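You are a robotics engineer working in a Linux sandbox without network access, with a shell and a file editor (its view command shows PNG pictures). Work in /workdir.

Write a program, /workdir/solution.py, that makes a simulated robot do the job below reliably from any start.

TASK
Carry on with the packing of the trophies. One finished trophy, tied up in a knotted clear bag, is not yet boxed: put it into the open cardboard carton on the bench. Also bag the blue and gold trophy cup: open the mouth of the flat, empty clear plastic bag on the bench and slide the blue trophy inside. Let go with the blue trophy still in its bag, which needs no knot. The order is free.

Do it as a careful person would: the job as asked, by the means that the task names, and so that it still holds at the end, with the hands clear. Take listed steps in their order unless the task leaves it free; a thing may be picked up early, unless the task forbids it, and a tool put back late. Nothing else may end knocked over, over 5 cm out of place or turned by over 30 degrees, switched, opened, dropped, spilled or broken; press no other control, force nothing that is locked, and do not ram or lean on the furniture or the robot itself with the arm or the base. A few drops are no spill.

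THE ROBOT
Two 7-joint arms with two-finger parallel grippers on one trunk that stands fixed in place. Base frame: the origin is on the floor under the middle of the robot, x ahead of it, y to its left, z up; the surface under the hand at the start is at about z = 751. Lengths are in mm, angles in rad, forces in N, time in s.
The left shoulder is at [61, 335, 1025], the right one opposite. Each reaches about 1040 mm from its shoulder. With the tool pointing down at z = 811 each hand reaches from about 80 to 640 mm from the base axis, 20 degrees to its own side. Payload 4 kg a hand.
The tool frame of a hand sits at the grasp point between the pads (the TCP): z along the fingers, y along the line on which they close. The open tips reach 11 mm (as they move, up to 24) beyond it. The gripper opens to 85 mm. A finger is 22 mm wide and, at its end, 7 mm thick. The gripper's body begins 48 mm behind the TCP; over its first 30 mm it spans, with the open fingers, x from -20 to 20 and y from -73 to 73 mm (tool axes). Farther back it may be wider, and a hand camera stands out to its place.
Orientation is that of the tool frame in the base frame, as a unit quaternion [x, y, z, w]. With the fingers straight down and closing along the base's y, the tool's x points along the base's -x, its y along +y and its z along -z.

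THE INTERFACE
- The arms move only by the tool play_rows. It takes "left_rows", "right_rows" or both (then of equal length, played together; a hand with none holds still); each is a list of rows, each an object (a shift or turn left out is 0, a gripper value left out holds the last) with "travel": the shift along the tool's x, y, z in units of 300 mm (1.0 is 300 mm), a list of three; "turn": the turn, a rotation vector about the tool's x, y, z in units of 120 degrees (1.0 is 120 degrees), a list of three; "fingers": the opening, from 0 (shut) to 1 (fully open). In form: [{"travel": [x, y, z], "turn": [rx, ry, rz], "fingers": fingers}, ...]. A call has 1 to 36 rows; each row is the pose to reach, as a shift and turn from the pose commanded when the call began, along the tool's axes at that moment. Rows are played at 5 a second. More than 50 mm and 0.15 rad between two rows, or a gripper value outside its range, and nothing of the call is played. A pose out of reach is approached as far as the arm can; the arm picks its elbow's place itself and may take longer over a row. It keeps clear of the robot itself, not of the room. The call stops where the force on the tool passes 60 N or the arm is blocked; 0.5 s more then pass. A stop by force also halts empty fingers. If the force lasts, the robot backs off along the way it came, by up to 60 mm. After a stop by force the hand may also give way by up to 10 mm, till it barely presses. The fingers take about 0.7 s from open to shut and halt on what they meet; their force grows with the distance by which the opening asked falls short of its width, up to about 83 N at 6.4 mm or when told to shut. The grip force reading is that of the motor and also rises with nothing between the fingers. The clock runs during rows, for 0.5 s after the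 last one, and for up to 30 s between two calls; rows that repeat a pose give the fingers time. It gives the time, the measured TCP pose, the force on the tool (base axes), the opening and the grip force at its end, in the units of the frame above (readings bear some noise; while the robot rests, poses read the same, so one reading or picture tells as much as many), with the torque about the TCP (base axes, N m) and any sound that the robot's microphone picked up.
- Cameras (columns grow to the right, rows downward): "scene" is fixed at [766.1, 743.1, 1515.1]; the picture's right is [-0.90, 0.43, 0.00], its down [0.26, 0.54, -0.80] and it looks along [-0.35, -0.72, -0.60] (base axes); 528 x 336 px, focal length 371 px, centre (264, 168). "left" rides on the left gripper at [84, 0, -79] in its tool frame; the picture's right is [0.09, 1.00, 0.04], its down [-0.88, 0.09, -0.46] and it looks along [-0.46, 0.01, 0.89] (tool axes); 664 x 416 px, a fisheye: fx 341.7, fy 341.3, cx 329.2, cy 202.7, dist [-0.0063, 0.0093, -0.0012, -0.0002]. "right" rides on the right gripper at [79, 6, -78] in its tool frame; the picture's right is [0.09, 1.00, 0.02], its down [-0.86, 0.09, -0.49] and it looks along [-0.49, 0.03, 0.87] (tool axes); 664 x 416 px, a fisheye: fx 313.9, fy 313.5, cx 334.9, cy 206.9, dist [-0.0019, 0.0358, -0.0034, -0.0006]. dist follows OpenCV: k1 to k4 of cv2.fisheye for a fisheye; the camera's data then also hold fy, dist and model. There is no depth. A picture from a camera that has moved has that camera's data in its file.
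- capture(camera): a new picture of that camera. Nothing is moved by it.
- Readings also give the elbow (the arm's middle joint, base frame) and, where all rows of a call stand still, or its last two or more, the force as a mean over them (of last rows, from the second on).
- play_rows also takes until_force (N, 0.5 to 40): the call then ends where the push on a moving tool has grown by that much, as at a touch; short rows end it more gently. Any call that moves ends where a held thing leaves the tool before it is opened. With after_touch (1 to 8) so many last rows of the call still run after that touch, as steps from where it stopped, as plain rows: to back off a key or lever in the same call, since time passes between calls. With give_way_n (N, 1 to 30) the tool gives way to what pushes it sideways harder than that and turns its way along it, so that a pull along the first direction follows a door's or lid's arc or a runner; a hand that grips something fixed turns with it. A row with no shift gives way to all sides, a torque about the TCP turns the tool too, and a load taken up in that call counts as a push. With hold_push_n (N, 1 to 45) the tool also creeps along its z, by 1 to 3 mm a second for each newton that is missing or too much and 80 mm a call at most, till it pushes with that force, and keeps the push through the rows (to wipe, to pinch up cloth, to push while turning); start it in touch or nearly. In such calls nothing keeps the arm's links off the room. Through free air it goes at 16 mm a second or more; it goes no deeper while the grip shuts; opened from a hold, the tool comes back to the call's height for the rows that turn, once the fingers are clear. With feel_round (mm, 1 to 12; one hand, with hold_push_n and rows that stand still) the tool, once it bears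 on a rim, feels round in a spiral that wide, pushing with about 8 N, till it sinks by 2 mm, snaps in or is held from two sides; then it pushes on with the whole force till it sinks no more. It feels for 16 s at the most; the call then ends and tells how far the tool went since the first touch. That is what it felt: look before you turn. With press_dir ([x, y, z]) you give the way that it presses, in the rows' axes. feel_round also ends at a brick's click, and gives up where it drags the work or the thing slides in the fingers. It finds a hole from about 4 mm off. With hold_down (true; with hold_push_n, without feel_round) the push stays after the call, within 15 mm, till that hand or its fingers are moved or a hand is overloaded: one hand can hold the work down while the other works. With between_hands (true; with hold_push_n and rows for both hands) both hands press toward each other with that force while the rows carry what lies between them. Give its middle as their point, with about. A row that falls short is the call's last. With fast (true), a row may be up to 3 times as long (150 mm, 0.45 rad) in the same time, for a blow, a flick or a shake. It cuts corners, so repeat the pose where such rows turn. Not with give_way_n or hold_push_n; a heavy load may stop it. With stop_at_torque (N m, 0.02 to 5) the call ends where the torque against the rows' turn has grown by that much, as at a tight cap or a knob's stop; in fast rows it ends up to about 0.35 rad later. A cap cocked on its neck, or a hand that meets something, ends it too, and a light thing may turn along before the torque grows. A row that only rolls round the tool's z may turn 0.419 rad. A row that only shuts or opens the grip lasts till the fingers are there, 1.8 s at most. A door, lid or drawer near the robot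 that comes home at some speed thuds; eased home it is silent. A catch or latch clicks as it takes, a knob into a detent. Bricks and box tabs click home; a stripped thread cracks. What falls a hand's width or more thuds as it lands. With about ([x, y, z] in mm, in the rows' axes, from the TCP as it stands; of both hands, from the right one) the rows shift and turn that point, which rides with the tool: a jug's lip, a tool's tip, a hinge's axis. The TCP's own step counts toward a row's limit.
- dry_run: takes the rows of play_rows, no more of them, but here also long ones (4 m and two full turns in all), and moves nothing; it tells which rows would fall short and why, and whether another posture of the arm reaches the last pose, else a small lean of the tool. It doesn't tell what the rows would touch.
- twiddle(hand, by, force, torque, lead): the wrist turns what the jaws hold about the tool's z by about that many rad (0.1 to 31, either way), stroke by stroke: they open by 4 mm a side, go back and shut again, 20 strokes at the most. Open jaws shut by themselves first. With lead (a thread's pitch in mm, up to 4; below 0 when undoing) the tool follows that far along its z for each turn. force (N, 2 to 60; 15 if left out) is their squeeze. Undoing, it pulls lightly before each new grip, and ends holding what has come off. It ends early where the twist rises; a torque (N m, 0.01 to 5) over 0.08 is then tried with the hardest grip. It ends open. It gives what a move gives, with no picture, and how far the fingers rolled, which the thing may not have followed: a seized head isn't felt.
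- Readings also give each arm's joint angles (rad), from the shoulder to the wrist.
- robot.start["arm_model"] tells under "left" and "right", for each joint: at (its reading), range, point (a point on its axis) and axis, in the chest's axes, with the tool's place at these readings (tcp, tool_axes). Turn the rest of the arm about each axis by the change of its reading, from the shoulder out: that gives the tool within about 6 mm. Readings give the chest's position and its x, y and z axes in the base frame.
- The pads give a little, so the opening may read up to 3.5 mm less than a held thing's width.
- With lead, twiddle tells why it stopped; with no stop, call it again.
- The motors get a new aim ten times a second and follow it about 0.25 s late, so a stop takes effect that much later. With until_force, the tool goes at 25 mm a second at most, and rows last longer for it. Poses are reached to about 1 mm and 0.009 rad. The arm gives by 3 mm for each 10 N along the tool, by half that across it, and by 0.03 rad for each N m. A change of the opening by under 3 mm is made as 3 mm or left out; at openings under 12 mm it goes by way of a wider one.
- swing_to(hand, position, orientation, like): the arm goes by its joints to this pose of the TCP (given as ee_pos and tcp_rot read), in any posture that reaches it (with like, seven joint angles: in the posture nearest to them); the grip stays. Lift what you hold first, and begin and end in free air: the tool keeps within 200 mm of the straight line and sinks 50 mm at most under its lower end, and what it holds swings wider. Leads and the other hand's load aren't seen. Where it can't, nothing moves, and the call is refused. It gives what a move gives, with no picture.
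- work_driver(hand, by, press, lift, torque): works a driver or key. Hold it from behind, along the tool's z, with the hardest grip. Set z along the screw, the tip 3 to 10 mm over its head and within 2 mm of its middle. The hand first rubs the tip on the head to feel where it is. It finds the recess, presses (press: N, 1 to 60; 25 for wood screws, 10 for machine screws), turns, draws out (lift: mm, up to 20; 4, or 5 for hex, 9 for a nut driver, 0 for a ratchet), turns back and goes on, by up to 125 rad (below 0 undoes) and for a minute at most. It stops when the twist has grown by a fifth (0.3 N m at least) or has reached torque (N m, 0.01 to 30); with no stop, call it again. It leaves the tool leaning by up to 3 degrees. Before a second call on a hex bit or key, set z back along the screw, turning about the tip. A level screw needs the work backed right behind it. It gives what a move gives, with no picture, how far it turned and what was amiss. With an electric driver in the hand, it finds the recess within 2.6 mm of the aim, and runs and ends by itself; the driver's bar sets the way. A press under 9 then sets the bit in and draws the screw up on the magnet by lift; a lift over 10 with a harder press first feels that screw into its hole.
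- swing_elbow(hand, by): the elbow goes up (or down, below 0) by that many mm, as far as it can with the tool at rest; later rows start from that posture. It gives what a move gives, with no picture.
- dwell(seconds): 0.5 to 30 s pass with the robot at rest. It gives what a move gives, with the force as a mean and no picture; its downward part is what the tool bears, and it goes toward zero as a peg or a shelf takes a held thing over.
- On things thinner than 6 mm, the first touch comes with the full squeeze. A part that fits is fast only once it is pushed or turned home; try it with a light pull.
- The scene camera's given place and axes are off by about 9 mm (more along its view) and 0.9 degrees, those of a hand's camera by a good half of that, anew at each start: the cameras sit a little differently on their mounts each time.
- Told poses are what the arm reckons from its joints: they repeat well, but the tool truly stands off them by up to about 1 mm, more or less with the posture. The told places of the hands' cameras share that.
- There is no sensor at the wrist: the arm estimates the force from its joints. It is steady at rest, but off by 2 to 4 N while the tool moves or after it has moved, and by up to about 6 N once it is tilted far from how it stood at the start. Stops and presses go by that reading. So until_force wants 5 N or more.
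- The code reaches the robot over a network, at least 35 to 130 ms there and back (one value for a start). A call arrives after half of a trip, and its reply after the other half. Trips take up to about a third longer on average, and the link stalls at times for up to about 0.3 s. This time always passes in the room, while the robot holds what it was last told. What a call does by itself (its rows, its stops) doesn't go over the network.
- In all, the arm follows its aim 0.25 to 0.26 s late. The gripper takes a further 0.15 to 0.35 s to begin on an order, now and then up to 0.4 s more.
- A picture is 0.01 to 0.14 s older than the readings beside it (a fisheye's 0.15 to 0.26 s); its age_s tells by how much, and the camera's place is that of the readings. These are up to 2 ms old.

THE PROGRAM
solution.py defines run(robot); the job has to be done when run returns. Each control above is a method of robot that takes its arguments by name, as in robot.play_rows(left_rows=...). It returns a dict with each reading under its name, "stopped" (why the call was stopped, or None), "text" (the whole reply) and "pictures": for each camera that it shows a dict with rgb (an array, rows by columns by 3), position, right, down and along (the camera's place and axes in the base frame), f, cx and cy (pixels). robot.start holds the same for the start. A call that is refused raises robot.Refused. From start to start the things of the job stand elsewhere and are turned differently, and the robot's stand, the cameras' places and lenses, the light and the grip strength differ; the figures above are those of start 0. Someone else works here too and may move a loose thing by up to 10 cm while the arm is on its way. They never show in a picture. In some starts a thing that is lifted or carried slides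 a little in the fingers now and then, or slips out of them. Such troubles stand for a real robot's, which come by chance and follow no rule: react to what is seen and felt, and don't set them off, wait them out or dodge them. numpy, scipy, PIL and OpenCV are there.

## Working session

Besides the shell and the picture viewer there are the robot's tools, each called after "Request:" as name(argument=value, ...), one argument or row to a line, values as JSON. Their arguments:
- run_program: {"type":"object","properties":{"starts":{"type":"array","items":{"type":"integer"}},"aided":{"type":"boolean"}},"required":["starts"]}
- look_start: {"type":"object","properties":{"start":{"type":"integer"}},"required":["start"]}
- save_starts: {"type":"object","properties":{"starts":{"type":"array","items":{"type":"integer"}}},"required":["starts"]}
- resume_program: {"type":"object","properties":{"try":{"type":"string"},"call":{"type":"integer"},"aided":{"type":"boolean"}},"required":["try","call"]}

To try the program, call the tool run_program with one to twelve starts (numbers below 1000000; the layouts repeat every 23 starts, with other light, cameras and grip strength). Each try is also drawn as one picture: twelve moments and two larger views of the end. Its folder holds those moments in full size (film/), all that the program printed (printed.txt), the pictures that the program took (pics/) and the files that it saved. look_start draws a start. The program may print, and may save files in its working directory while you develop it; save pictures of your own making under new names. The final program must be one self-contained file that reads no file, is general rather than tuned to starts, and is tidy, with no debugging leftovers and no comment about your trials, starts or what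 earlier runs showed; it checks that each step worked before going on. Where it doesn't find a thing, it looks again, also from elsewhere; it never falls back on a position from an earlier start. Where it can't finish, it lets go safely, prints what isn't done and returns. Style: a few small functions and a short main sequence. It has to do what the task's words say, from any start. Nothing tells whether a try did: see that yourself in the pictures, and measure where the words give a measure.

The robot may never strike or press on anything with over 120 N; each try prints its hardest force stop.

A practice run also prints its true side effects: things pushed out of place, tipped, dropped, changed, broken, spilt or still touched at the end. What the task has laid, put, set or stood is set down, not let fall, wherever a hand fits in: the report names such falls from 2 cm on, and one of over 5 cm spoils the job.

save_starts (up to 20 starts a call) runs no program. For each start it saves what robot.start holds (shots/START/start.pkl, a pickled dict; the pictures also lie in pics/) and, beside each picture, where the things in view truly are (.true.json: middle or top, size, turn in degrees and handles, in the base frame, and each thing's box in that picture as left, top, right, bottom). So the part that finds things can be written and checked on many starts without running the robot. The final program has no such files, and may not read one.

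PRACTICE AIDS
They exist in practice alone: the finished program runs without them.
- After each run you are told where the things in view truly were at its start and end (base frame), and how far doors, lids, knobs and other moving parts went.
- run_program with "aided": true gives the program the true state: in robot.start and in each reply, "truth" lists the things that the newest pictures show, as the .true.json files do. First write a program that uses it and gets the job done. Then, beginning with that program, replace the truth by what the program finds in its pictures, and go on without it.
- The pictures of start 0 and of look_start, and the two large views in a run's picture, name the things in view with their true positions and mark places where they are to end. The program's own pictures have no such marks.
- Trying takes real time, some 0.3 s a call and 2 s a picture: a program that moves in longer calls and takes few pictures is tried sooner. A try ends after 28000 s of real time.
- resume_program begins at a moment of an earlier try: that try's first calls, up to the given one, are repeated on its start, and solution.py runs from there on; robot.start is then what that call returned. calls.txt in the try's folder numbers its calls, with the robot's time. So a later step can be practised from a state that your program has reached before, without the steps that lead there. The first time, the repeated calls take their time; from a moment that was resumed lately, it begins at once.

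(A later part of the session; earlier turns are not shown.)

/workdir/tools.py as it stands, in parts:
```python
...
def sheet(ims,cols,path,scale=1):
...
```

```bash
cd /workdir && cat src/g_bag.py src/h_main.py dbg.py mk.py lg.sh
```

```text
# ---------------------------------------------------------------- bagging the trophy

TROPHY_LENGTH = 227.
RIM_OPENING = 24.


def rim_grip(scale, choices):
    """The tool's pose in the trophy's axis frame for a grip on the wall of its cup, right (1) or left (-1)."""
    side, roll = choices.T[:2]
    return turn(Z, roll) @ shift(8, 28 * scale * side, -113 * scale) @ turn(X, 5 * side) @ turn(Y, -14) @ shift(12 * Z)


def rim_way(trophy, scale, choices):
    grip = trophy @ rim_grip(scale, choices)
    return [shift(80 * Z) @ grip @ shift(-45 * Z), grip @ shift(-58 * Z), grip]


class Mouth:
    """Poses at the bag's mouth; depth is how far the trophy's foot has passed the pinched lip."""
    STAGES = np.array([  # depth, the trophy's pitch and its axis' drop under the lip, the lip's advance and height, lean
        (-62, 31, 36, 40, 98, 0), (-20, 25, 36, 40, 98, 0), (40, 15, 36, 40, 102, 0), (110, 8, 48, 35, 106, 0),
        (160, 6, 51, 25, 104, .1), (225, 6, 51, 8, 100, 1), (245, 6, 51, 4, 96, 1)])

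    def __init__(self, rig, bench):
        self.scale = bench.scale
        self.lip = bench.bag_home @ shift(5 - BAG_LENGTH * bench.scale / 2, 0, 0)
        for self.lean in range(22, -1, -2):
            self.depths = np.linspace(self.STAGES[0, 0], TROPHY_LENGTH + (10 + .8 * self.lean) / bench.scale, 36)
            if rig.arms['left'].upright(np.array([self.holding(depth) for depth in self.depths]))[1].max() < 1:
                break

    def stage(self, depth):
        pitch, drop, advance, height, lean = (np.interp(depth, self.STAGES[:, 0], column) for column in self.STAGES.T[1:])
        return self.lip @ shift(advance, 0, height * self.scale), pitch, drop, lean

    def holding(self, depth):
        lifted, _, _, lean = self.stage(depth)
        return lifted @ leaning(0 * Z, 185, 180, lean * self.lean) @ shift(-24 * Z)

    def feeding(self, depth, choices):
        """The trophy's axis frame: it dives in under the lifted lip, foot first, and levels out."""
        (roll, skew), (lifted, pitch, drop, _) = choices.T[2:4], self.stage(depth)
        middle = self.scale * np.array([-drop, 0, depth - TROPHY_LENGTH / 2])
        return lifted @ pointing(0 * Z, skew, pitch) @ shift(middle) @ turn(Z, roll)


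def carrying_way(rig, grip, mouth, choices):
    """The tool's way up from the grip and low along the front of the bench, its wrist circling the shoulder."""
    back, first_swing, first_yaw, second_yaw, out, up = choices.T[4:]
    foot = shift(*rig.arms['right'].shoulder[:2], mouth.lip[2, 3] + up)
    reach = max(330, mouth.lip[0, 3] - 230) + out
    stops = (first_swing - 8, first_yaw + 90, 20, 205), (38, second_yaw + 85, 20, 205), (80, 52, 26, 260)
    turning = mouth.lip @ pointing([-90, 110, 60], 18, 38) @ shift(-TROPHY_LENGTH * mouth.scale / 2 * Z)
    return [shift(-back, 30, 70) @ grip] + [
        foot @ turn(Z, swing) @ shift(reach, 0, height) @ pointing(0 * Z, yaw - swing, pitch) @ shift(310 * Z)
        for swing, yaw, pitch, height in stops] + [turning @ rim_grip(mouth.scale, choices)]


def plan_bagging(rig, bench):
    mouth, space, outside = Mouth(rig, bench), *(Space(rig, bench, 'right', RIM_OPENING, 'trophy') for _ in range(2))
    holding = mouth.holding(mouth.depths[0])
    _, (left,) = arm_balls(rig.arms['left'], rig.arms['left'].upright(holding[None])[0], 0)
    outside.balls = np.vstack([outside.balls, left, posed(holding, np.array([(-15, side, 60, 45) for side in (-45, 0, 45)]))])

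    def gaps(choices):
        grip, way = rim_grip(bench.scale, choices), rim_way(bench.lying['trophy'], bench.scale, choices)
        feeding = [mouth.feeding(depth, choices) @ grip for depth in mouth.depths[::5]]
        carrying = carrying_way(rig, way[-1], mouth, choices)
        picked, joints = outside.trace(way)
        carried, joints = outside.trace(carrying, inverse(grip), joints)
        return np.vstack([picked, carried, space.trace(carrying[-1:] + feeding, None, joints)[0]])

    choices = every([1, -1], [-20, 0, 20], [0], [0], [0, 40], [-10, 0], [0, 20], [0, 15], [0], [0, 70])
    return choose(gaps, lambda rows: rows[:, 1:] / [10, 8, 2.5, 40, 15, 15, 15, 30, 40], choices,
                  [0, 6, 6, 2, 15, 6, 6, 6, 12, 20])


def look_at_mouth(rig, bench):
    """The frame at the edge of the bag's mouth, as the left hand sees it from above."""
    travel(rig, bench, 'left', bench.lying['bag'] @ leaning([35 - BAG_LENGTH * bench.scale / 2, 0, 130], 185, 0, 4))
    view, = rig.look('left')
    if not find('bag', [view], bench, bench.lying['bag']):
        raise Setback('the bag is no longer where it was')
    if not bench.pinched:
        bench.bag_home = bench.lying['bag']
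    return front_edge(view, bench.lying['bag'], bench.scale)


def pinch(rig, bench, spot, spread):
    """Press the left fingertips on the film and draw them together; tell whether they caught it."""
    tool = spot @ leaning(0 * Z, 185, 0, 0)
    rig.move('left', shift(50 * Z) @ tool, pace=30, opening=spread)
    rig.move('left', shift(27 * Z) @ tool)
    bench.pinched = True
    rig.grip('left', spread, 4, hold_push_n=8)
    for opening in (14, 0):
        rig.grip('left', opening, hold_push_n=8)
    rig.trails['left'] = [shift(32 * Z) @ tool]
    o = rig.opening('left')  # DEBUG
    rig.try_move({'left': [shift(55 * Z) @ tool]}, pace=12)
    note('pinch', spread, place(inverse(bench.bag_home) @ spot)[:2].round() + [round(BAG_LENGTH * bench.scale / 2), 0], o, rig.opening('left'))
    return rig.opening('left') > EMPTY


def film_before_fingers(rig, drops, sides):
    """The share of some points before the left fingertips, so far down and aside, at which film is seen."""
    view, = rig.look('left')
    points = apply(rig.pose('left'), every([10], sides, np.add(drops, 24)))
    keep('mouth', [view], rig.pose('left'), rig.pose('right'))
    return np.mean(view.at(blur(view.film, 2), points) > .17)


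def open_mouth(rig, bench):
    """Pinch up the edge of the upper sheet and lift it; a narrow pinch is tried first, as it makes no pleat."""
    for count in range(12):
        edge = look_at_mouth(rig, bench)
        if pinch(rig, bench, edge @ shift((10, 15)[count % 2], (0, 6, -6)[count % 3], 0), 26 + count // 3 * 2):
            mouth = Mouth(rig, bench)
            lifted = rig.try_move({'left': [mouth.holding(mouth.depths[0])]}, pace=12)
            if lifted and film_before_fingers(rig, range(30, 90, 10), (-10, 0, 10)) > .9 and rig.opening('left') > EMPTY:
                return mouth
            note('mouth not open', lifted, rig.opening('left'))
            rig.try_move({'left': rig.trails['left'][:1]}, pace=15)
        release(rig, 'left', shift(30 * Z) @ rig.pose('left'))
    raise Setback('the mouth of the bag did not open')


def measure_held(rig, bench):
    """Note how the trophy sits in the right hand, as the cameras show it."""
    views, tool, held = rig.look(*HANDS), rig.pose('right'), rig.held['right']

    def slid(guesses):
        return shift(guesses[..., :3]) @ turn(X, guesses[..., 3]) @ turn(Y, guesses[..., 4]) @ held

    best, fit = search(lambda guesses, coarse: trophy_fit(views, tool @ slid(guesses), bench.scale, coarse / 2),
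                       every([-6, 0, 6], [0], [-6, 0, 6, 12], range(-9, 10, 3), range(-30, 16, 3)), [3, 2, 3, 2, 2], keep=12)
    note('in hand', best, fit, 'foot moves', apply(slid(best) - held, [113 * bench.scale * Z]))
    keep('held', views, tool, held, slid(best))
    rig.held['right'] = slid(best)


def feed(rig, mouth, choice):
    """Slide the trophy in under the lifted lip while the left hand draws the lip over it."""
    grip = inverse(rig.held['right'])
    for depths in np.split(mouth.depths, 4):
        ways = {'left': [mouth.holding(depth) for depth in depths],
                'right': [mouth.feeding(depth, choice) @ grip for depth in depths]}
        arrived = rig.try_move(ways, pace=20, until_force=12)
        note('feed', depths[-1].round(), arrived, *[(rig.opening(h), rig.force(h).round().tolist()) for h in HANDS], film_before_fingers(rig, range(30, 70, 10), (-50, 50)))
        if not arrived or rig.opening('left') <= EMPTY:
            raise Setback('the trophy did not slide into the bag')


def bag_trophy(rig, bench):
    seek(rig, bench, 'trophy', 'bag')
    for hand in HANDS:
        park(rig, bench, hand)
    if plan_bagging(rig, bench) is None:
        relay(rig, bench, 'trophy')
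    keep('state', rig, bench)
    mouth = open_mouth(rig, bench)
    choice = take(rig, bench, 'right', 'trophy', plan_bagging, rim_way, RIM_OPENING)
    rig.move('right', *carrying_way(rig, rig.pose('right'), mouth, choice), pace=30)
    rig.move('right', mouth.feeding(mouth.depths[0], choice) @ inverse(rig.held['right']), pace=20)
    measure_held(rig, bench)
    keep('ready', rig, bench, choice, mouth)
    feed(rig, mouth, choice)
    keep('fed', rig, bench, choice, mouth)
    release(rig, 'right', rig.pose('right') @ shift(-110 * Z))
    keep('left_holding', rig.look(*HANDS), mouth)
    release(rig, 'left', shift(100 * Z) @ rig.pose('left'))
    rig.move('left', mouth.lip @ leaning([110, 0, 220], 185, 0, 15))
    keep('final', rig.look(*HANDS), mouth, choice)


# ---------------------------------------------------------------- the job

def attempt(rig, step, *arguments):
    """Run a step and tell whether it worked."""
    try:
        step(rig, *arguments)
    except (Setback, rig.robot.Refused) as trouble:
        print('Setback:', trouble)
        note('SETBACK', trouble, rig.state['time'])
        return False
    return True


def run(robot):
    rig = Rig(robot)
    try:
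        bench = survey(rig)
    except (Setback, robot.Refused) as trouble:
        print('Not done: the pack is not boxed and the trophy is not bagged;', trouble)
        return
    for step, missing in (box_pack, 'the pack is not boxed'), (bag_trophy, 'the trophy is not bagged'):
        for _ in range(3):
            if attempt(rig, step, bench):
                break
            attempt(rig, let_go, bench)
        else:
            print('Not done:', missing)

import time, pickle, copy
np.set_printoptions(precision=2, suppress=True, linewidth=200)
T0 = time.time()
KEPT = []
def note(*a):
    with open('log.txt', 'a') as f: print(round(time.time() - T0), *a, file=f)
def plain(x):
    if isinstance(x, View): return ('View', {k: v for k, v in vars(x).items() if k in ('camera', 'mounts', 'told', 'focal', 'centre', 'angles', 'radii', 'rgb', 'usable')})
    if isinstance(x, Rig): return ('Rig', dict(state={k: v for k, v in x.state.items() if k != 'pictures'}, mounts=x.mounts, held=x.held, trails=x.trails, arms={h: vars(a) for h, a in x.arms.items()}))
    if isinstance(x, Mouth): return ('Mouth', vars(x))
    if isinstance(x, (list, tuple)): return [plain(y) for y in x]
    return x
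def keep(name, *a):
    KEPT.append(name)
    pickle.dump(plain(a), open(f'{name}{KEPT.count(name)}.pkl', 'wb'))
    if isinstance(a[0], Rig): note('kept', name, KEPT.count(name), 'at call', a[0].robot.n)
class Spy:
    def __init__(s, robot): s.r, s.start, s.Refused, s.n = robot, robot.start, robot.Refused, 0
    def __getattr__(s, name):
        def call(**k):
            s.n += 1; out = getattr(s.r, name)(**k)
            if out.get('stopped'): note('STOP call', s.n, name, out['stopped'][11:75], out['left_ft_force'], out['right_ft_force'])
            return out
        return call
_init = Rig.__init__
Rig.__init__ = lambda self, robot: _init(self, Spy(robot))
# mk.py main.py [run state]  -> solution.py
import sys,glob,base64,re
s=''.join(open(f).read() for f in sorted(glob.glob('src/*.py')))+open('dbg.py').read()
if len(sys.argv)>2:
    d=open('dev.py').read(); s+=d[d.index('def revive'):d.index('def load')]
    s+=f"SAVED={base64.b64encode(open(f'runs/{sys.argv[2]}/{sys.argv[3]}.pkl','rb').read())!r}\n"
    s+="def resumed(robot):\n    import base64\n    rig,*rest=revive(pickle.loads(base64.b64decode(SAVED))); rig.robot=Spy(robot); rig.state=robot.dwell(seconds=.5); return (rig,*rest)\n"
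open('solution.py','w').write(s+open(sys.argv[1]).read())
for d in runs/$1*; do echo "== $d"; grep -v -E "kept|^[0-9]+ choice" $d/log.txt | grep -E "${2:-.}" | cut -d' ' -f2- | sed 's/  */ /g; s/\. / /g; s/\.\]/]/g; s/\.0\b//g; s/\[ /[/g' | cut -c1-${3:-130} | tr '\n' ';'; echo; done
```

```bash
cd /workdir && for f in dev.py t15.py t18.py exp.py e23m.py var.py e24m.py pw.py sh.py crop.py; do echo "#### $f"; cat $f; done; ls; nproc
```

```text
#### dev.py
import glob,pickle,time,sys,os
for f in sorted(glob.glob('/workdir/src/*.py')): exec(compile(open(f).read(),f,'exec'))
from tools import sheet, truth as truth_of
np.set_printoptions(precision=2,suppress=True,linewidth=200)
class Rb: pass
def dataset(s):
    start,raw,state=pickle.load(open(sorted(glob.glob(f'/workdir/runs/02[12]_start{s}/data.pkl'))[-1],'rb'))
    r=Rb(); r.start=start; rig=Rig(r); views=[]
    for p in raw:
        if p['tool'] is not None:
            h=p['camera']; rig.state={h+'_ee_pos':p['tool'][:3,3],h+'_tcp_rot':Rotation.from_matrix(p['tool'][:3,:3]).as_quat(),h+'_opening':p['opening']}
        views.append(View(p,p['camera'],rig))
    rig.state=state
    T=truth_of(s) if s<43 else start['truth']; g=lambda n:[t for t in T if t['name']==n]
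    car=g('packing carton')[0]
    tr=dict(zt=car['foot_top_z'][0],k=car['size'][0]/293,carton=(*car['centre'][:2],car['yaw']),pack=np.array(g('knotted trophy pack')[0]['centre']),trophy=np.array(min(g('trophy cup'),key=lambda t:np.hypot(t['centre'][0]-400,t['centre'][1]+200))['centre']),bag=np.array(g('clear plastic bag')[0]['corners']))
    if os.path.exists(f'/workdir/v/cal{s}.pkl'): m,tr['zv']=pickle.load(open(f'/workdir/v/cal{s}.pkl','rb')); rig.mounts.update(m)
    return rig,views,tr
ALL=range(23,46)
def note(*a): pass
def revive(x):
    if isinstance(x,tuple) and x and x[0]=='View':
        d=x[1]; r=Rb(); r.mounts=d['mounts']
        v=View(dict(position=d['told'][:3,3],right=d['told'][:3,0],down=d['told'][:3,1],along=d['told'][:3,2],f=1,cx=0,cy=0,rgb=d['rgb']),'scene',r); vars(v).update(d); return v
    if isinstance(x,tuple) and x and x[0]=='Rig':
        g=Rig.__new__(Rig); vars(g).update(x[1]); g.arms={}
        for h,a in x[1]['arms'].items(): g.arms[h]=Arm.__new__(Arm); vars(g.arms[h]).update(a)
        return g
    if isinstance(x,tuple) and x and x[0]=='Mouth':
        m=Mouth.__new__(Mouth); vars(m).update(x[1]); return m
    if isinstance(x,list): return [revive(y) for y in x]
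    return x
def load(run,name): return revive(pickle.load(open(f'/workdir/runs/{run}/{name}.pkl','rb')))
def keep(*a): pass
def dots(im,v,pts,col,r=1):
    for p in v.pixels(np.reshape(pts,(-1,3))):
        if np.abs(p).max()<3000: cv2.circle(im,(int(round(p[0])),int(round(p[1]))),r,col,-1)
def ring(ax,z,r,n=32): a=np.linspace(0,2*np.pi,n,endpoint=False); return apply(ax,np.c_[r*np.cos(a),r*np.sin(a),z+0*a])
import json
from PIL import Image
def pic(f):
    d=json.load(open(f[:-4]+'.json')); d['rgb']=np.array(Image.open(f).convert('RGB')); r=Rb(); r.mounts={'scene':np.zeros(6)}; return View(d,'scene',r)
#### t15.py
from dev import *
Bs=pickle.load(open('v/bench.pkl','rb'))
def setq(rig,h,q,o=0):
    T=rig.arms[h].forward(q[None])[0][0]; rig.state=dict(rig.state); rig.state.update({h+'_joint angles':q,h+'_ee_pos':place(T),h+'_tcp_rot':Rotation.from_matrix(T[:3,:3]).as_quat(),h+'_opening':o})
def setup(s):
    start,raw,state=pickle.load(open(sorted(glob.glob(f'/workdir/runs/02[12]_start{s}/data.pkl'))[-1],'rb'))
    r=Rb(); r.start=start; rig=Rig(r); B=Bs[s]; B.work=B.bag
    setq(rig,'left',rig.arms['left'].upright(leaning([330,600,B.height+330],220,0,0)[None])[0][0])
    setq(rig,'right',rig.arms['right'].upright(leaning([360,-220,B.height+360],180,0,0)[None])[0][0])
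    return rig,B
if __name__=='__main__':
  for s in ALL:
    rig,B=setup(s); t0=time.time()
    for rel in (0,1):
        if rel: B.pack=axis_frame(B.bag@shift(-285*B.scale,20,0)@turn(Z,-90),B.scale)
        c,g=plan_boxing(rig,B); grip,way=boxing_way(rig,B,c[None]); 
        print(s,rel,c.round(),round(g,1),Space(rig,B,'right',70).trace(way,inverse(grip))[:,0].round(),round(time.time()-t0,1),flush=True)
        if g>10: break
#### t18.py
from t15 import *
import dev
dev.note=lambda t,c,g: print(c,g.min(),g.argmin(),len(g),end=' ')
for s in [int(a) for a in sys.argv[1:]] or ALL:
    rig,B=setup(s); B.lying=dict(bag=B.bag,trophy=B.trophy); t0=time.time(); m=Mouth(rig,B)
    L=rig.arms['left']; q,sh=L.upright(np.array([m.lip@leaning(24*Z,185,0,0),m.lip@leaning([20,0,130],185,0,0)]+[m.holding(d) for d in m.depths]))
    print(s,round(B.scale,2),place(m.lip).round(),m.lean,sh[:2].round(),sh[2:].max().round(),end=' ')
    c=plan_bagging(rig,B)
    if c is not None:
        g=rim_grip(B.scale,c); G=[]
        for d in m.depths:
            a=posed(m.holding(d),hand_balls(0))[[2,3,6,7,8,9,10,11,14,15,16]]; T=m.feeding(d,c); b=np.vstack([round_balls(T,B.scale),posed(T@g,hand_balls(6))])
            G.append((cdist(a[:,:3],b[:,:3])-a[:,3:]-b[:,3]).min())
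        print('hands',round(min(G)),np.argmin(G),end='')
    print()
#### exp.py

def true_bench(rig):
    T=rig.state['truth']; g=lambda n:[t for t in T if t['name']==n][0]
    car=g('packing carton'); h=car['foot_top_z'][0]; k=car['size'][0]/293
    B=SimpleNamespace(height=h,scale=k,carton=shift(*car['centre'][:2],h)@turn(Z,car['yaw']),lying={})
    B.work=B.lying['bag']=true_mouth(rig,h)@shift(BAG_LENGTH*k/2,0,0); return B
def true_mouth(rig,h,T=None):
    C=np.array([t for t in (T or rig.state['truth']) if t['name']=='clear plastic bag'][0]['corners']); m=(C[1]+C[2])/2
    return shift(m[0],m[1],h)@turn(Z,heading(C[0]+C[3]-C[1]-C[2]))

def prelude(robot):
    rig=Rig(robot); B=true_bench(rig); k=B.scale; M=true_mouth(rig,B.height)
    rig.try_move({h:[leaning([360,220*s,1170+B.height-750],180,0,0)] for h,s in zip(HANDS,(1,-1))},opening=85.)
    for h in HANDS: rig.untwist(h)
    park(rig,B,'left'); travel(rig,B,'right',M@pointing([-95,-35,65],10,15))
    rig.try_move({'right':[M@pointing([-125,-45,42],14,8)]})
    travel(rig,B,'left',M@leaning([70,0,170],185,0,0))
    return rig,B,k,M

CARTONS={23: [704, -302], 24: [770, -505], 25: [749, -303], 26: [713, -434], 27: [931, -489], 28: [691, -401], 29: [859, -574], 30: [579, -646], 31: [744, -274], 32: [686, -466], 33: [850, -436], 34: [738, -484], 35: [789, -457], 36: [751, -451], 37: [903, -524], 38: [817, -635], 39: [717, -594], 40: [712, -567], 41: [626, -322], 42: [703, -475], 43: [787, -498], 44: [797, -477], 45: [724, -341]}
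def layout(robot):
    c=[t for t in robot.start['truth'] if t['name']=='packing carton'][0]['centre']
    return min(CARTONS,key=lambda s:np.hypot(*np.subtract(CARTONS[s],c[:2])))
#### e23m.py

def run(robot):
    rig,B,k,M=prelude(robot)
    for d,y,ops,f in VARIANTS[layout(robot)]:
        P=lambda h,x=0: M@leaning([d*k+x,y*k,h],182,0,0)
        rig.grip('left',ops[0])
        rig.move('left',P(50),pace=30); rig.move('left',P(27))
        rig.grip('left',ops[0],4,hold_push_n=f); z0=rig.pose('left')[2,3]-B.height
        for o in ops[1:]: rig.grip('left',o,2,hold_push_n=f)
        o1=rig.opening('left')
        rig.try_move({'left':[P(69,5)]},pace=12); o2=rig.opening('left')
        note(layout(robot),round(k,2),d,y,ops,f,'->',o1,o2,'z',round(z0,1))
        if o2>.3:
            rig.look('right')
            for h,x in ((94,15),(119,25)): rig.try_move({'left':[P(h,x)]},pace=12); rig.look('right')
            rig.look('left'); return
#### var.py
V=[(-2,0,(26,14,0),8),(-2,0,(40,26,14,0),8),(-9,0,(32,18,0),8),(6,0,(32,18,0),8),(20,0,(24,14,0),8),(20,0,(16,0),15)]
VARIANTS={s:(V+V)[i//2:i//2+4] for i,s in enumerate((23,24,32,25,35,26,36,29,40,31,43,34))}
#### e24m.py

def run(robot):
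    rig,B,k,M=prelude(robot)
    rig.try_move({'right':[M@pointing([-90,-55,90],6,8),M@pointing([-70,-65,90],0,8)@turn(Z,-105),M@pointing([-66,-65,62],0,8)@turn(Z,-105)]},opening=0.)
    shots=[]
    def rec(t):
        note(t,rig.opening('left'),round(rig.pose('left')[2,3]-B.height,1),rig.force('left')[2],rig.state['time']); shots.append([t,rig.look('right')[0]])
    P=lambda h: M@leaning([4,0,h],182,0,0)
    for i in range(3):
        rig.move('left',P(50),pace=30,opening=28); rig.move('left',P(27))
        rig.grip('left',28,4,hold_push_n=8); rec('press')
        rig.grip('left',16,2,hold_push_n=8); rec('gather')
        z=rig.pose('left')[2,3]-B.height
        rig.move('left',P(z+3)); rec('up')
        rig.grip('left',0); rec('shut')
        rig.try_move({'left':[P(55)]},pace=12); rec('lift')
        if rig.opening('left')>.5: break
    rig.try_move({'left':[P(95)]},pace=12); rec('high')
    keep('shots',shots,M)
#### pw.py
from dev import *
ims=[];W,H=int(sys.argv[2]),int(sys.argv[3]); span=float(sys.argv[4]); cols=1440//W
for d in sorted(glob.glob('runs/'+sys.argv[1]+'*')):
    shots,M=load(d[5:],'shots1')
    for t,v in shots:
        y,z=np.meshgrid(np.linspace(span,-span,W),np.linspace(2*span*H/W-20,-20,H)); g=apply(M,np.c_[0*y.ravel(),y.ravel(),z.ravel()]).reshape(H,W,3)
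        im=cv2.remap(v.rgb,np.float32(v.pixels(g)),None,cv2.INTER_CUBIC); im=np.clip(im*(235/np.percentile(im,99)),0,255).astype(np.uint8); cv2.putText(im,f'{d[-2:]} {t}',(5,18),0,.55,(255,0,0),2); ims.append(im)
    while len(ims)%cols: ims.append(0*im)
sheet(ims,cols,'v/s.png',1)
#### sh.py
import sys,glob,os
from tools import *
run=sorted(glob.glob('runs/'+sys.argv[1]+'*'))[-1] if sys.argv[1]!='last' else sorted(glob.glob('runs/*'))[-1]
fs=sorted(glob.glob(run+'/pics/*.png'))
fs=[f for f in fs if not os.path.basename(f).startswith('000')]
cols=int(sys.argv[2]) if len(sys.argv)>2 else 3
if len(sys.argv)>3 and sys.argv[3]!='all': fs=eval('fs['+sys.argv[3]+']') if ':' in sys.argv[3] else [fs[int(i)] for i in sys.argv[3].split(',')]
sc=float(sys.argv[4]) if len(sys.argv)>4 else 1
ims=[]
for f in fs:
    im=np.array(Image.open(f).convert('RGB')); cv2.putText(im,os.path.basename(f)[:-4],(5,18),0,0.6,(255,0,0),2); ims.append(im)
sheet(ims,cols,'v/s.png',sc); print(run,len(fs))
#### crop.py
import sys,glob
from tools import *
# usage: crop.py cols zoom  run:pic:x:y ...   (crop 260x220 about x,y)
ims=[];z=float(sys.argv[2])
for a in sys.argv[3:]:
    r,p,x,y=a.split(':'); f=glob.glob(f'runs/{r}*/pics/{p}_*.png')[0]
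    im=np.array(Image.open(f).convert('RGB')); w,h=int(480/z),int(400/z)
    c=cv2.getRectSubPix(im,(w,h),(float(x),float(y))); c=cv2.resize(c,(480,400),interpolation=cv2.INTER_CUBIC); cv2.putText(c,r+' '+p,(5,18),0,0.6,(255,0,0),2); ims.append(c)
sheet(ims,int(sys.argv[1]),'v/s.png',1)
cmp.py
col.py
crop.py
cz.py
dbg.py
dev.py
e0.py
e1.py
e10.py
e11.py
e12.py
e13.py
e14.py
e15.py
e16.py
e17.py
e18.py
e19.py
e2.py
e20.py
e21.py
e22.py
e22m.py
e23.py
e23m.py
e24.py
e24m.py
e3.py
e4.py
e5.py
e6.py
e7.py
e8.py
e9.py
exp.py
ikfit.py
kin.py
lay.py
lg.sh
lib.py
mk.py
pics
pv.py
pw.py
runs
sh.py
shelf.py
shots
solution.py
src
src_031
start0
t1.py
t10.py
t11.py
t12.py
t13.py
t14.py
t15.py
t16.py
t17.py
t18.py
t19.py
t2.py
t20.py
t21.py
t22.py
t23.py
t3.py
t4.py
t5.py
t6.py
t7.py
t8.py
t8b.py
t9.py
tools.py
v
var.py
zoom.py
2
```

View /workdir/start0/pics/000_left.png

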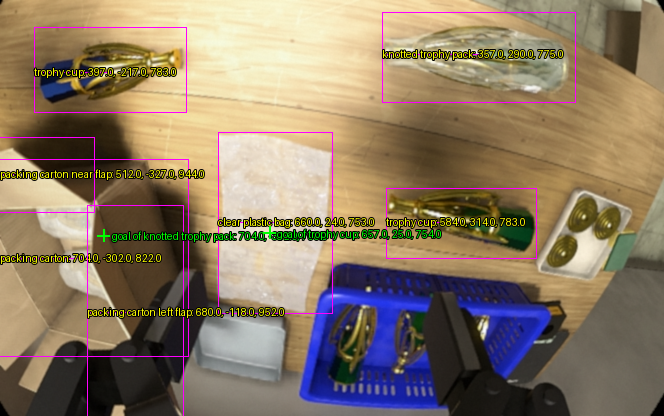

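```bash
cd /workdir && ls runs | tail -40 | tr '\n' ' '; ls runs/025_start24 runs/025_start24/pics | tr '\n' ' '; cat e22m.py | head -80
```

```text
022_start45 023_start23 023_start37 024_start23 024_start30 025_start23 025_start24 026_start35 026_start37 027_start35 027_start37 028_start35 028_start37 029_start35 029_start37 030_start35 030_start37 031_start24 032_start23 033_start35 033_start37 034_start23 034_start24 034_start25 034_start26 034_start29 034_start31 034_start32 034_start34 034_start35 034_start36 034_start40 034_start43 035_start69 035_start73 035_start76 035_start81 036_start69 037_start29 037_start35 runs/025_start24: above1.pkl boxed1.pkl calls.txt film film.png held1.pkl lifted1.pkl log.txt pics printed.txt solution.py state1.pkl state2.pkl  runs/025_start24/pics: 000_left.json 000_left.png 000_right.json 000_right.png 000_scene.json 000_scene.png 003_left.json 003_left.png 004_right.json 004_right.png 008_left.json 008_left.png 009_right.json 009_right.png 013_left.json 013_left.png 014_right.json 014_right.png 017_left.json 017_left.png 018_right.json 018_right.png 021_scene.json 021_scene.png 035_right.json 035_right.png 038_right.json 038_right.png 045_right.json 045_right.png 052_right.json 052_right.png 053_scene.json 053_scene.png 062_right.json 062_right.png 075_right.json 075_right.png 078_right.json 078_right.png 099_left.json 099_left.png 108_left.json 108_left.png 109_right.json 109_right.png 112_left.json 112_left.png 113_right.json 113_right.png 116_left.json 116_left.png 117_right.json 117_right.png 121_left.json 121_left.png 122_right.json 122_right.png 125_left.json 125_left.png 126_right.json 126_right.png 129_left.json 129_left.png 130_right.json 130_right.png 134_left.json 134_left.png 135_right.json 135_right.png 138_left.json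 138_left.png 139_right.json 139_right.png 142_left.json 142_left.png 143_right.json 143_right.png 
def run(robot):
    rig,B,k,M=prelude(robot)
    for d in (-2,12,26):
        out=[]
        for y in (0,-9,9,-18,18,-27,27):
            P=lambda h: M@leaning([d,y,h],182,0,0)
            rig.grip('left',14)
            rig.move('left',P(36),pace=40); rig.move('left',P(27))
            rig.grip('left',14,4,hold_push_n=8); z0=rig.pose('left')[2,3]-B.height
            o=rig.grip('left',0,2,hold_push_n=8)
            out.append((y,o,round(float(z0),1)))
            rig.grip('left',14); rig.try_move({'left':[P(36)]})
        T=[t for t in robot.capture(camera='right')['truth'] if t['name']=='clear plastic bag'][0]
        note(d,sorted(out),apply(inverse(M),T['corners']).round()[:,:2].tolist())
    note(T)
```

```bash
cd /workdir && python - <<'E'
from tools import *
import glob
ims=[]
for p in ('108_left','112_left','116_left','121_left','125_left','129_left','134_left','138_left','142_left'):
    im=np.array(Image.open(f'runs/025_start24/pics/{p}.png').convert('RGB'))[40:400,120:540].copy(); cv2.putText(im,p,(5,18),0,.6,(255,0,0),2); ims.append(im)
sheet(ims,5,'v/s.png',.7)
E
cat runs/025_start24/printed.txt | head -20; bash lg.sh 025_start24 | cut -c1-1500
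```

```text
Traceback (most recent call last):
  File "solution.py", line 951, in run
    rig=Rig(robot); bench=survey(rig); box_pack(rig,bench); bag_trophy(rig,bench)
                                                            ~~~~~~~~~~^^^^^^^^^^^
  File "solution.py", line 924, in bag_trophy
    feed(rig, mouth, choice)
    ~~~~^^^^^^^^^^^^^^^^^^^^
  File "solution.py", line 901, in feed
    raise Setback('the trophy did not slide into the bag')
<run_path>.Setback: the trophy did not slide into the bag
== runs/025_start24
find bag 0.62 [718.73 92.74 865.33] None;find pack 0.85 [378.95 371.25 894.73] None;find trophy 0.61 [404.24 -204.5 894.73] None;find pack 0.85 [382.62 366.65 894.73] (array([0.53, -3.01, 5.03]), array([-0.03, -0 , 0 ]));find pack 0.79 [382.93 367.51 894.73] (array([-0.09, -0.41, -0.82]), array([-0.01, 0 , 0 ]));take True None;held 55.2 51.8;laid 35.17327912971367 [1.6 1.2 3.5] 54.8 None;find trophy 0.39 [414.02 -208.31 894.73] (array([-0.22, 10.29, -2.05]), array([0.08, 0 , -0.01]));find trophy 0.55 [406.13 -209.65 894.73] (array([-0.21, -7.74, -2.02]), array([-0.08, 0 , 0.01]));take True None;held 6 52.5;waiting [1.29 0.17 -0.16 1.7 -2.52 -1.17 1.45] 22;find bag 0.38 [717.41 90.48 865.33] (array([-1.3 , -2.27, 0 ]), array([0., 0., 0]));pinch 0.8 [0.5 -0.3 3.5] 24.472437986108616;lifted 0.8 None;in hand [8.89 -5.55 -2.17 -1.09 -2.21] 0.4342104443009351 foot moves [[-0.44 -0.94 0.08]];feed 2 True None [(0.8, array([-1.1, 0.3, 1.2])), (5.5, array([2.2, 4 , -2.4]))];feed 53 True None [(0.8, array([0.1, 1.8, -0.3])), (5.5, array([1.5, 4.1, 0.1]))];feed 104 True None [(0.8, array([-1.4, -0.6, -0.4])), (5.5, array([1.7, 3.9, -0.1]))];feed 154 True None [(0.8, array([-0.1, 0.2, 0.7])), (5.5, array([2.2, 1 , -0.9]))];feed 205 True None [(0.8, array([-1.8,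 0.9, -0.2])), (5.5, array([0.3, 3.9, -0.7]))];feed 256 True None [(0.8, array([-1.8, -0.9, 0.5])), (5.5, array([2.7, 3.4, -1.6]))];feed 306 False None [(0.8, array([-1.8, -1.1, 0.1])), (5.5, array([2.2, 3.4, -1 ]))];
```

View /workdir/v/s.png

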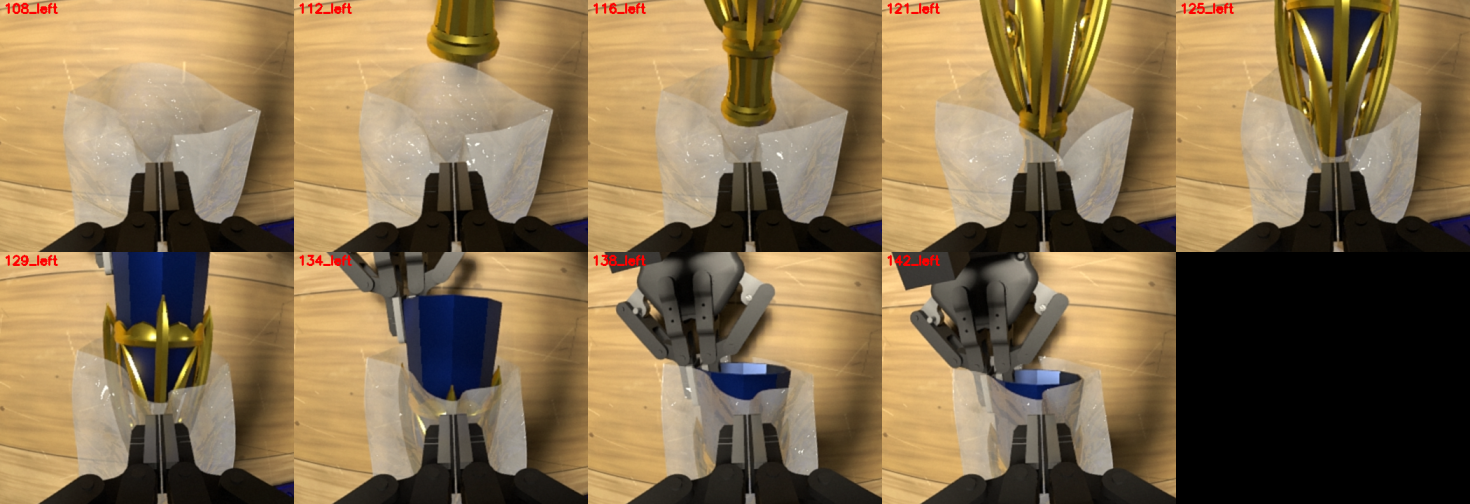

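```bash
cd /workdir && awk '/^def rim_grip/,/^def carrying_way/' runs/025_start24/solution.py | head -70; awk '/^def pinch/,/^def bag_trophy/' runs/025_start24/solution.py | head -70
```

```text
def rim_grip(scale, choices):
    """The tool's pose in the trophy's axis frame for a grip on the wall of its cup, right (1) or left (-1)."""
    side, roll = choices.T[:2]
    return turn(Z, roll) @ shift(3, 28 * scale * side, -113 * scale) @ turn(X, 5 * side) @ turn(Y, -14) @ shift(10 * Z)


def rim_way(trophy, scale, choices):
    grip = trophy @ rim_grip(scale, choices)
    return [shift(80 * Z) @ grip @ shift(-45 * Z), grip @ shift(-58 * Z), grip]


class Mouth:
    """Poses at the bag's mouth; depth is how far the trophy's foot has gone into it."""

    def __init__(self, rig, bench):
        self.scale, self.length = bench.scale, TROPHY_LENGTH * bench.scale
        self.lip = bench.lying['bag'] @ shift(17 - BAG_LENGTH * bench.scale / 2, -2, 0)
        for self.lean in range(22, 0, -2):
            if rig.arms['left'].upright(self.holding(0)[None])[1] < 1:
                break
        self.deepest = self.length + 32 + .8 * self.lean

    def lifted(self, depth):
        marks = [0, 100, self.length + 35, self.length + 50]
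        return self.lip @ shift(np.interp(depth, marks, [60, 60, 10, 0]), 0, np.interp(depth, marks, [110, 120, 110, 102]))

    def pinching(self, height):
        return self.lip @ leaning(height * Z, 185, 0, 0)

    def holding(self, depth):
        lean = self.lean - np.interp(depth, [100, self.length + 35], [11, 0])
        return self.lifted(depth) @ leaning(0 * Z, 185, 180, lean) @ shift(-24 * Z)

    def waiting(self):
        """The trophy's axis frame before the mouth, clear of the pinching hand."""
        return self.lip @ pointing([-110, 0, 45], 0, 45) @ shift(-self.length / 2 * Z)

    def feeding(self, depth, choices):
        """The trophy's axis frame: it dives in under the lifted lip, foot first, and levels out."""
        roll, skew = choices.T[2:4]
        pitch = np.interp(depth, [READY_DEPTH, 0, 60, 130, self.length + 35], [33, 25, 15, 8, 5])
        below = np.interp(depth, [60, 150], [34, 51 * self.scale])
        return self.lifted(depth) @ pointing(0 * Z, skew, pitch) @ shift(-below, 0, depth - 22 - self.length / 2) @ turn(Z, roll)


def carrying_way(rig, grip, mouth, choices):
def pinch_lip(rig, bench, mouth):
    """Pinch up the upper sheet of the bag at its mouth with the left hand and lift it."""
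    opening = 42 * bench.scale
    rig.grip('left', opening)
    travel(rig, bench, 'left', mouth.pinching(150) @ shift(-30 * X))
    before = bench.lying['bag']
    now = find('bag', rig.look('left'), bench, before)
    bench.lying['bag'] = before
    rig.move('left', mouth.pinching(50), pace=30)
    rig.move('left', mouth.pinching(28))
    rig.grip('left', opening, 5, hold_push_n=4)
    rig.grip('left', 0, hold_push_n=4)
    note('pinch', rig.opening('left'), rig.force('left'), place(rig.pose('left'))[2] - bench.height)
    rig.try_move({'left': [mouth.pinching(80)]}, pace=15)
    note('lifted', rig.opening('left'), rig.state['stopped'])
    if rig.opening('left') < .7:
        raise Setback('the fingers did not catch the lip of the bag')
    rig.move('left', mouth.holding(READY_DEPTH), pace=15)


def measure_held(rig, bench):
    """Note how the trophy sits in the right hand, as the cameras show it."""
    views, tool, held = rig.look(*HANDS), rig.pose('right'), rig.held['right']

    def slid(guesses):
        return shift(guesses[..., :3]) @ turn(X, guesses[..., 3]) @ turn(Y, guesses[..., 4]) @ held

    best, fit = search(lambda guesses, coarse: trophy_fit(views, tool @ slid(guesses), bench.scale, coarse / 2),
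                       every([-6, 0, 6], [0], [-6, 0, 6, 12], range(-9, 10, 3), range(-30, 16, 3)), [3, 2, 3, 2, 2], keep=12)
    note('in hand', best, fit, 'foot moves', apply(slid(best) - held, [113 * bench.scale * Z]))
    keep('held', views, tool, held, slid(best))
    rig.held['right'] = slid(best)


def feed(rig, mouth, choice):
    """Slide the trophy in under the lifted lip while the left hand draws the lip over it."""
    grip = inverse(rig.held['right'])
    for depths in np.split(np.linspace(READY_DEPTH, mouth.deepest, 42), 7):
        ways = {'left': [mouth.holding(depth) for depth in depths],
                'right': [mouth.feeding(depth, choice) @ grip for depth in depths]}
        arrived = rig.try_move(ways, pace=20)
        note('feed', depths[-1].round(), arrived, rig.state['stopped'], [(rig.opening(h), rig.force(h)) for h in HANDS])
        rig.look(*HANDS)
        if not arrived or rig.opening('left') < .7 or np.linalg.norm(rig.force('left')) > 14:
            raise Setback('the trophy did not slide into the bag')


def bag_trophy(rig, bench):
```

```bash
cd /workdir && python pw.py 037 240 130 95; bash lg.sh 037 | cut -c1-900
```

```text
== runs/037_start29
press 27.6 24.9 8.4 43.6;gather 14.4 25.2 7.7 46.7;up 14.4 25.2 3.5 48.7;shut 0 24.9 2.9 51.7;lift 0 54.6 1.1 54;press 27.9 24.5 8.5 58.6;gather 16 25.3 8.3 65.6;up 16 25.3 4.1 67.5;shut 0.8 25.2 2.4 70.3;lift 0.8 54.8 0.7 72.7;high 0.8 95.9 0.1 75.2;
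== runs/037_start35
press 28.3 24.5 8.5 34.7;gather 14 25.2 8.6 41.6;up 14 25.2 3.6 43.4;shut 1.6 25 3.7 50.3;lift 0 54 1.4 53.9;press 27.9 24.5 8.1 58.3;gather 16 25.4 7.9 65.2;up 16 25.1 3.4 67.1;shut 1.2 25.4 3.1 70;lift 1.2 55.6 1.1 72.2;high 1.2 95.2 -0.8 74.9;
```

View /workdir/v/s.png

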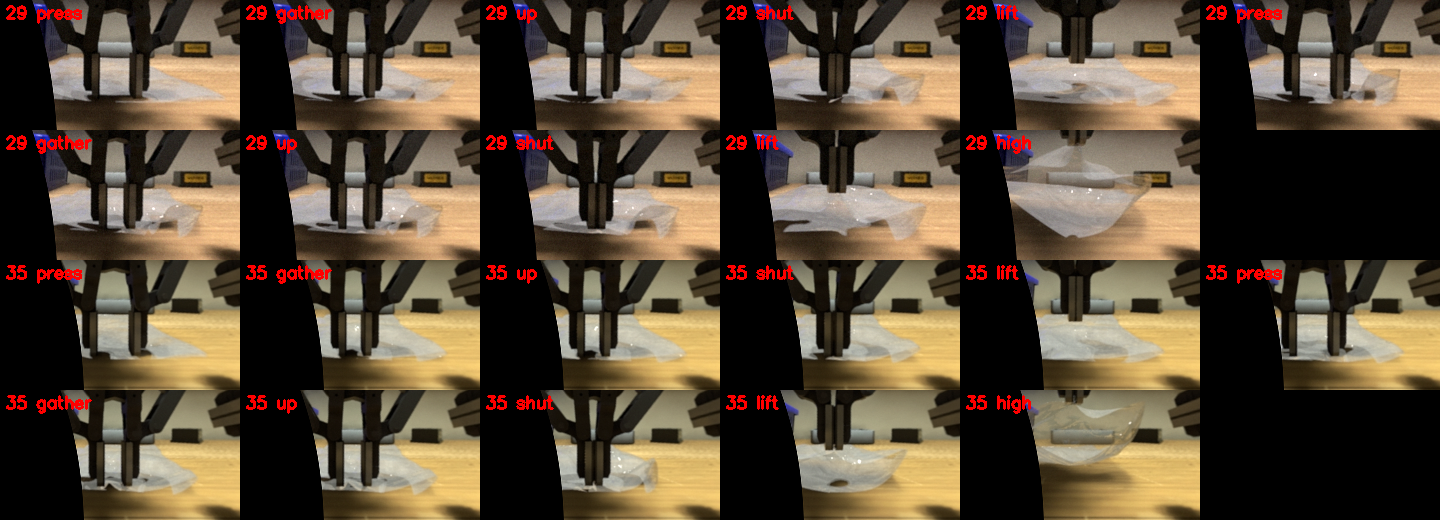

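```bash
cd /workdir && bash lg.sh 034 | grep -v '^==' | sed 's/, /,/g; s/ 8 ->/ ->/g' | cut -c1-330; for r in 026 027 028 029 030 031 032 035; do bash lg.sh $r 'pinch|mouth not' 60 | cut -c1-420; done
```

```text
23 1 -2 0 (26,14,0) -> 0 0 z 25.2;23 1 -2 0 (40,26,14,0) -> 1.6 1.6 z 24;
24 1.13 -2 0 (26,14,0) -> 0 0 z 24.5;24 1.13 -2 0 (40,26,14,0) -> 1.5 1.5 z 23.1;
25 1.12 -2 0 (40,26,14,0) -> 0.8 0.8 z 23.5;
26 1.11 -9 0 (32,18,0) -> 1.5 0 z 24.2;26 1.11 6 0 (32,18,0) -> 1.5 1.5 z 24.3;
29 1.11 6 0 (32,18,0) -> 0.8 0.8 z 24.2;
31 1.13 20 0 (24,14,0) -> 0 0 z 25.6;31 1.13 20 0 (16,0) 15 -> 0 0 z 25.8;31 1.13 -2 0 (26,14,0) -> 1.1 1.1 z 25.1;
32 0.99 -2 0 (40,26,14,0) -> 1.5 1.5 z 24;
34 1.1 20 0 (16,0) 15 -> 0 0 z 25.7;34 1.1 -2 0 (26,14,0) -> 1.6 1.6 z 25.3;
35 0.97 -9 0 (32,18,0) -> 0 0 z 24;35 0.97 6 0 (32,18,0) -> 1.6 1.6 z 24.4;
36 0.98 6 0 (32,18,0) -> 0 0 z 24.2;36 0.98 20 0 (24,14,0) -> 1.1 1.1 z 25.2;
40 1 20 0 (24,14,0) -> 0 0 z 24.6;40 1 20 0 (16,0) 15 -> 0 0 z 24.7;40 1 -2 0 (26,14,0) -> 1.6 1.6 z 24.5;
43 1.01 20 0 (16,0) 15 -> 0 0 z 25.4;43 1.01 -2 0 (26,14,0) -> 1.5 1.5 z 25.1;
== runs/026_start35

== runs/026_start37

== runs/027_start35

== runs/027_start37

== runs/028_start35

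== runs/028_start37

== runs/029_start35

== runs/029_start37

== runs/030_start35

== runs/030_start37

== runs/031_start24

== runs/032_start23
pinch 1.6 [-1.2 0.5 8.4] 24.73513243665934;
== runs/035_start69
pinch 26 [6 -2] 0 0;pinch 26 [8 2] 0 0;pinch 26 [-3 -11] 0 0;pinch 28 [1 -3] 0.3 0.3;pinch 28 [-9 23] 0 0;pinch 28 [-16 -14] 0 0;pinch 30 [-16 15] 1.7 1.7;mouth not open True 1.7;pinch 30 [0 54] 0 0;
== runs/035_start73
pinch 26 [7 -3] 0 0;pinch 26 [6 -2] 0 0;pinch 26 [-2 -13] 1.7 1.7;pinch 26 [14 10] 0 0;
== runs/035_start76
pinch 26 [6 -3] 0 0;pinch 26 [5 3] 1.7 1.7;pinch 26 [-6 12] 0.7 0.7;mouth not open True 0.7;pinch 26 [-2 15] 1.7 1.7;pinch 26 [-15 20] 1.2 1.2;mouth not open True 1.2;pinch 26 [-14 23] 1.7 1.7;mouth not open True 1.7;pinch 26 [-21 16] 1.7 1.7;mouth not open True 1.7;pinch 28 [15 -10] 1.7 1.7;
== runs/035_start81
pinch 26 [6 -2] 1.2 0;pinch 26 [9 5] 1.5 1.5;pinch 26 [2 -2] 1.5 1.5;mouth not open True 1.5;pinch 26 [0 26] 0 0;pinch 26 [-12 27] 1.5 1.5;mouth not open True 1.5;pinch 28 [2 30] 1.5 1.5;mouth not open True 1.5;pinch 28 [-17 10] 0.3 0;pinch 28 [-12 12] 1.5 1.5;mouth not open True 1.5;pinch 30 [-18 16] 2.1 2.1;mouth not open True 2.1;pinch 30 [-24 9] 1.5 1.5;mouth not open True 1.5;pinch 30 [-29 12] 1.5 1.5;mouth not grep: runs/026_start35/log.txt: No such file or directory
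grep: runs/026_start37/log.txt: No such file or directory
grep: runs/027_start35/log.txt: No such file or directory
grep: runs/027_start37/log.txt: No such file or directory
```

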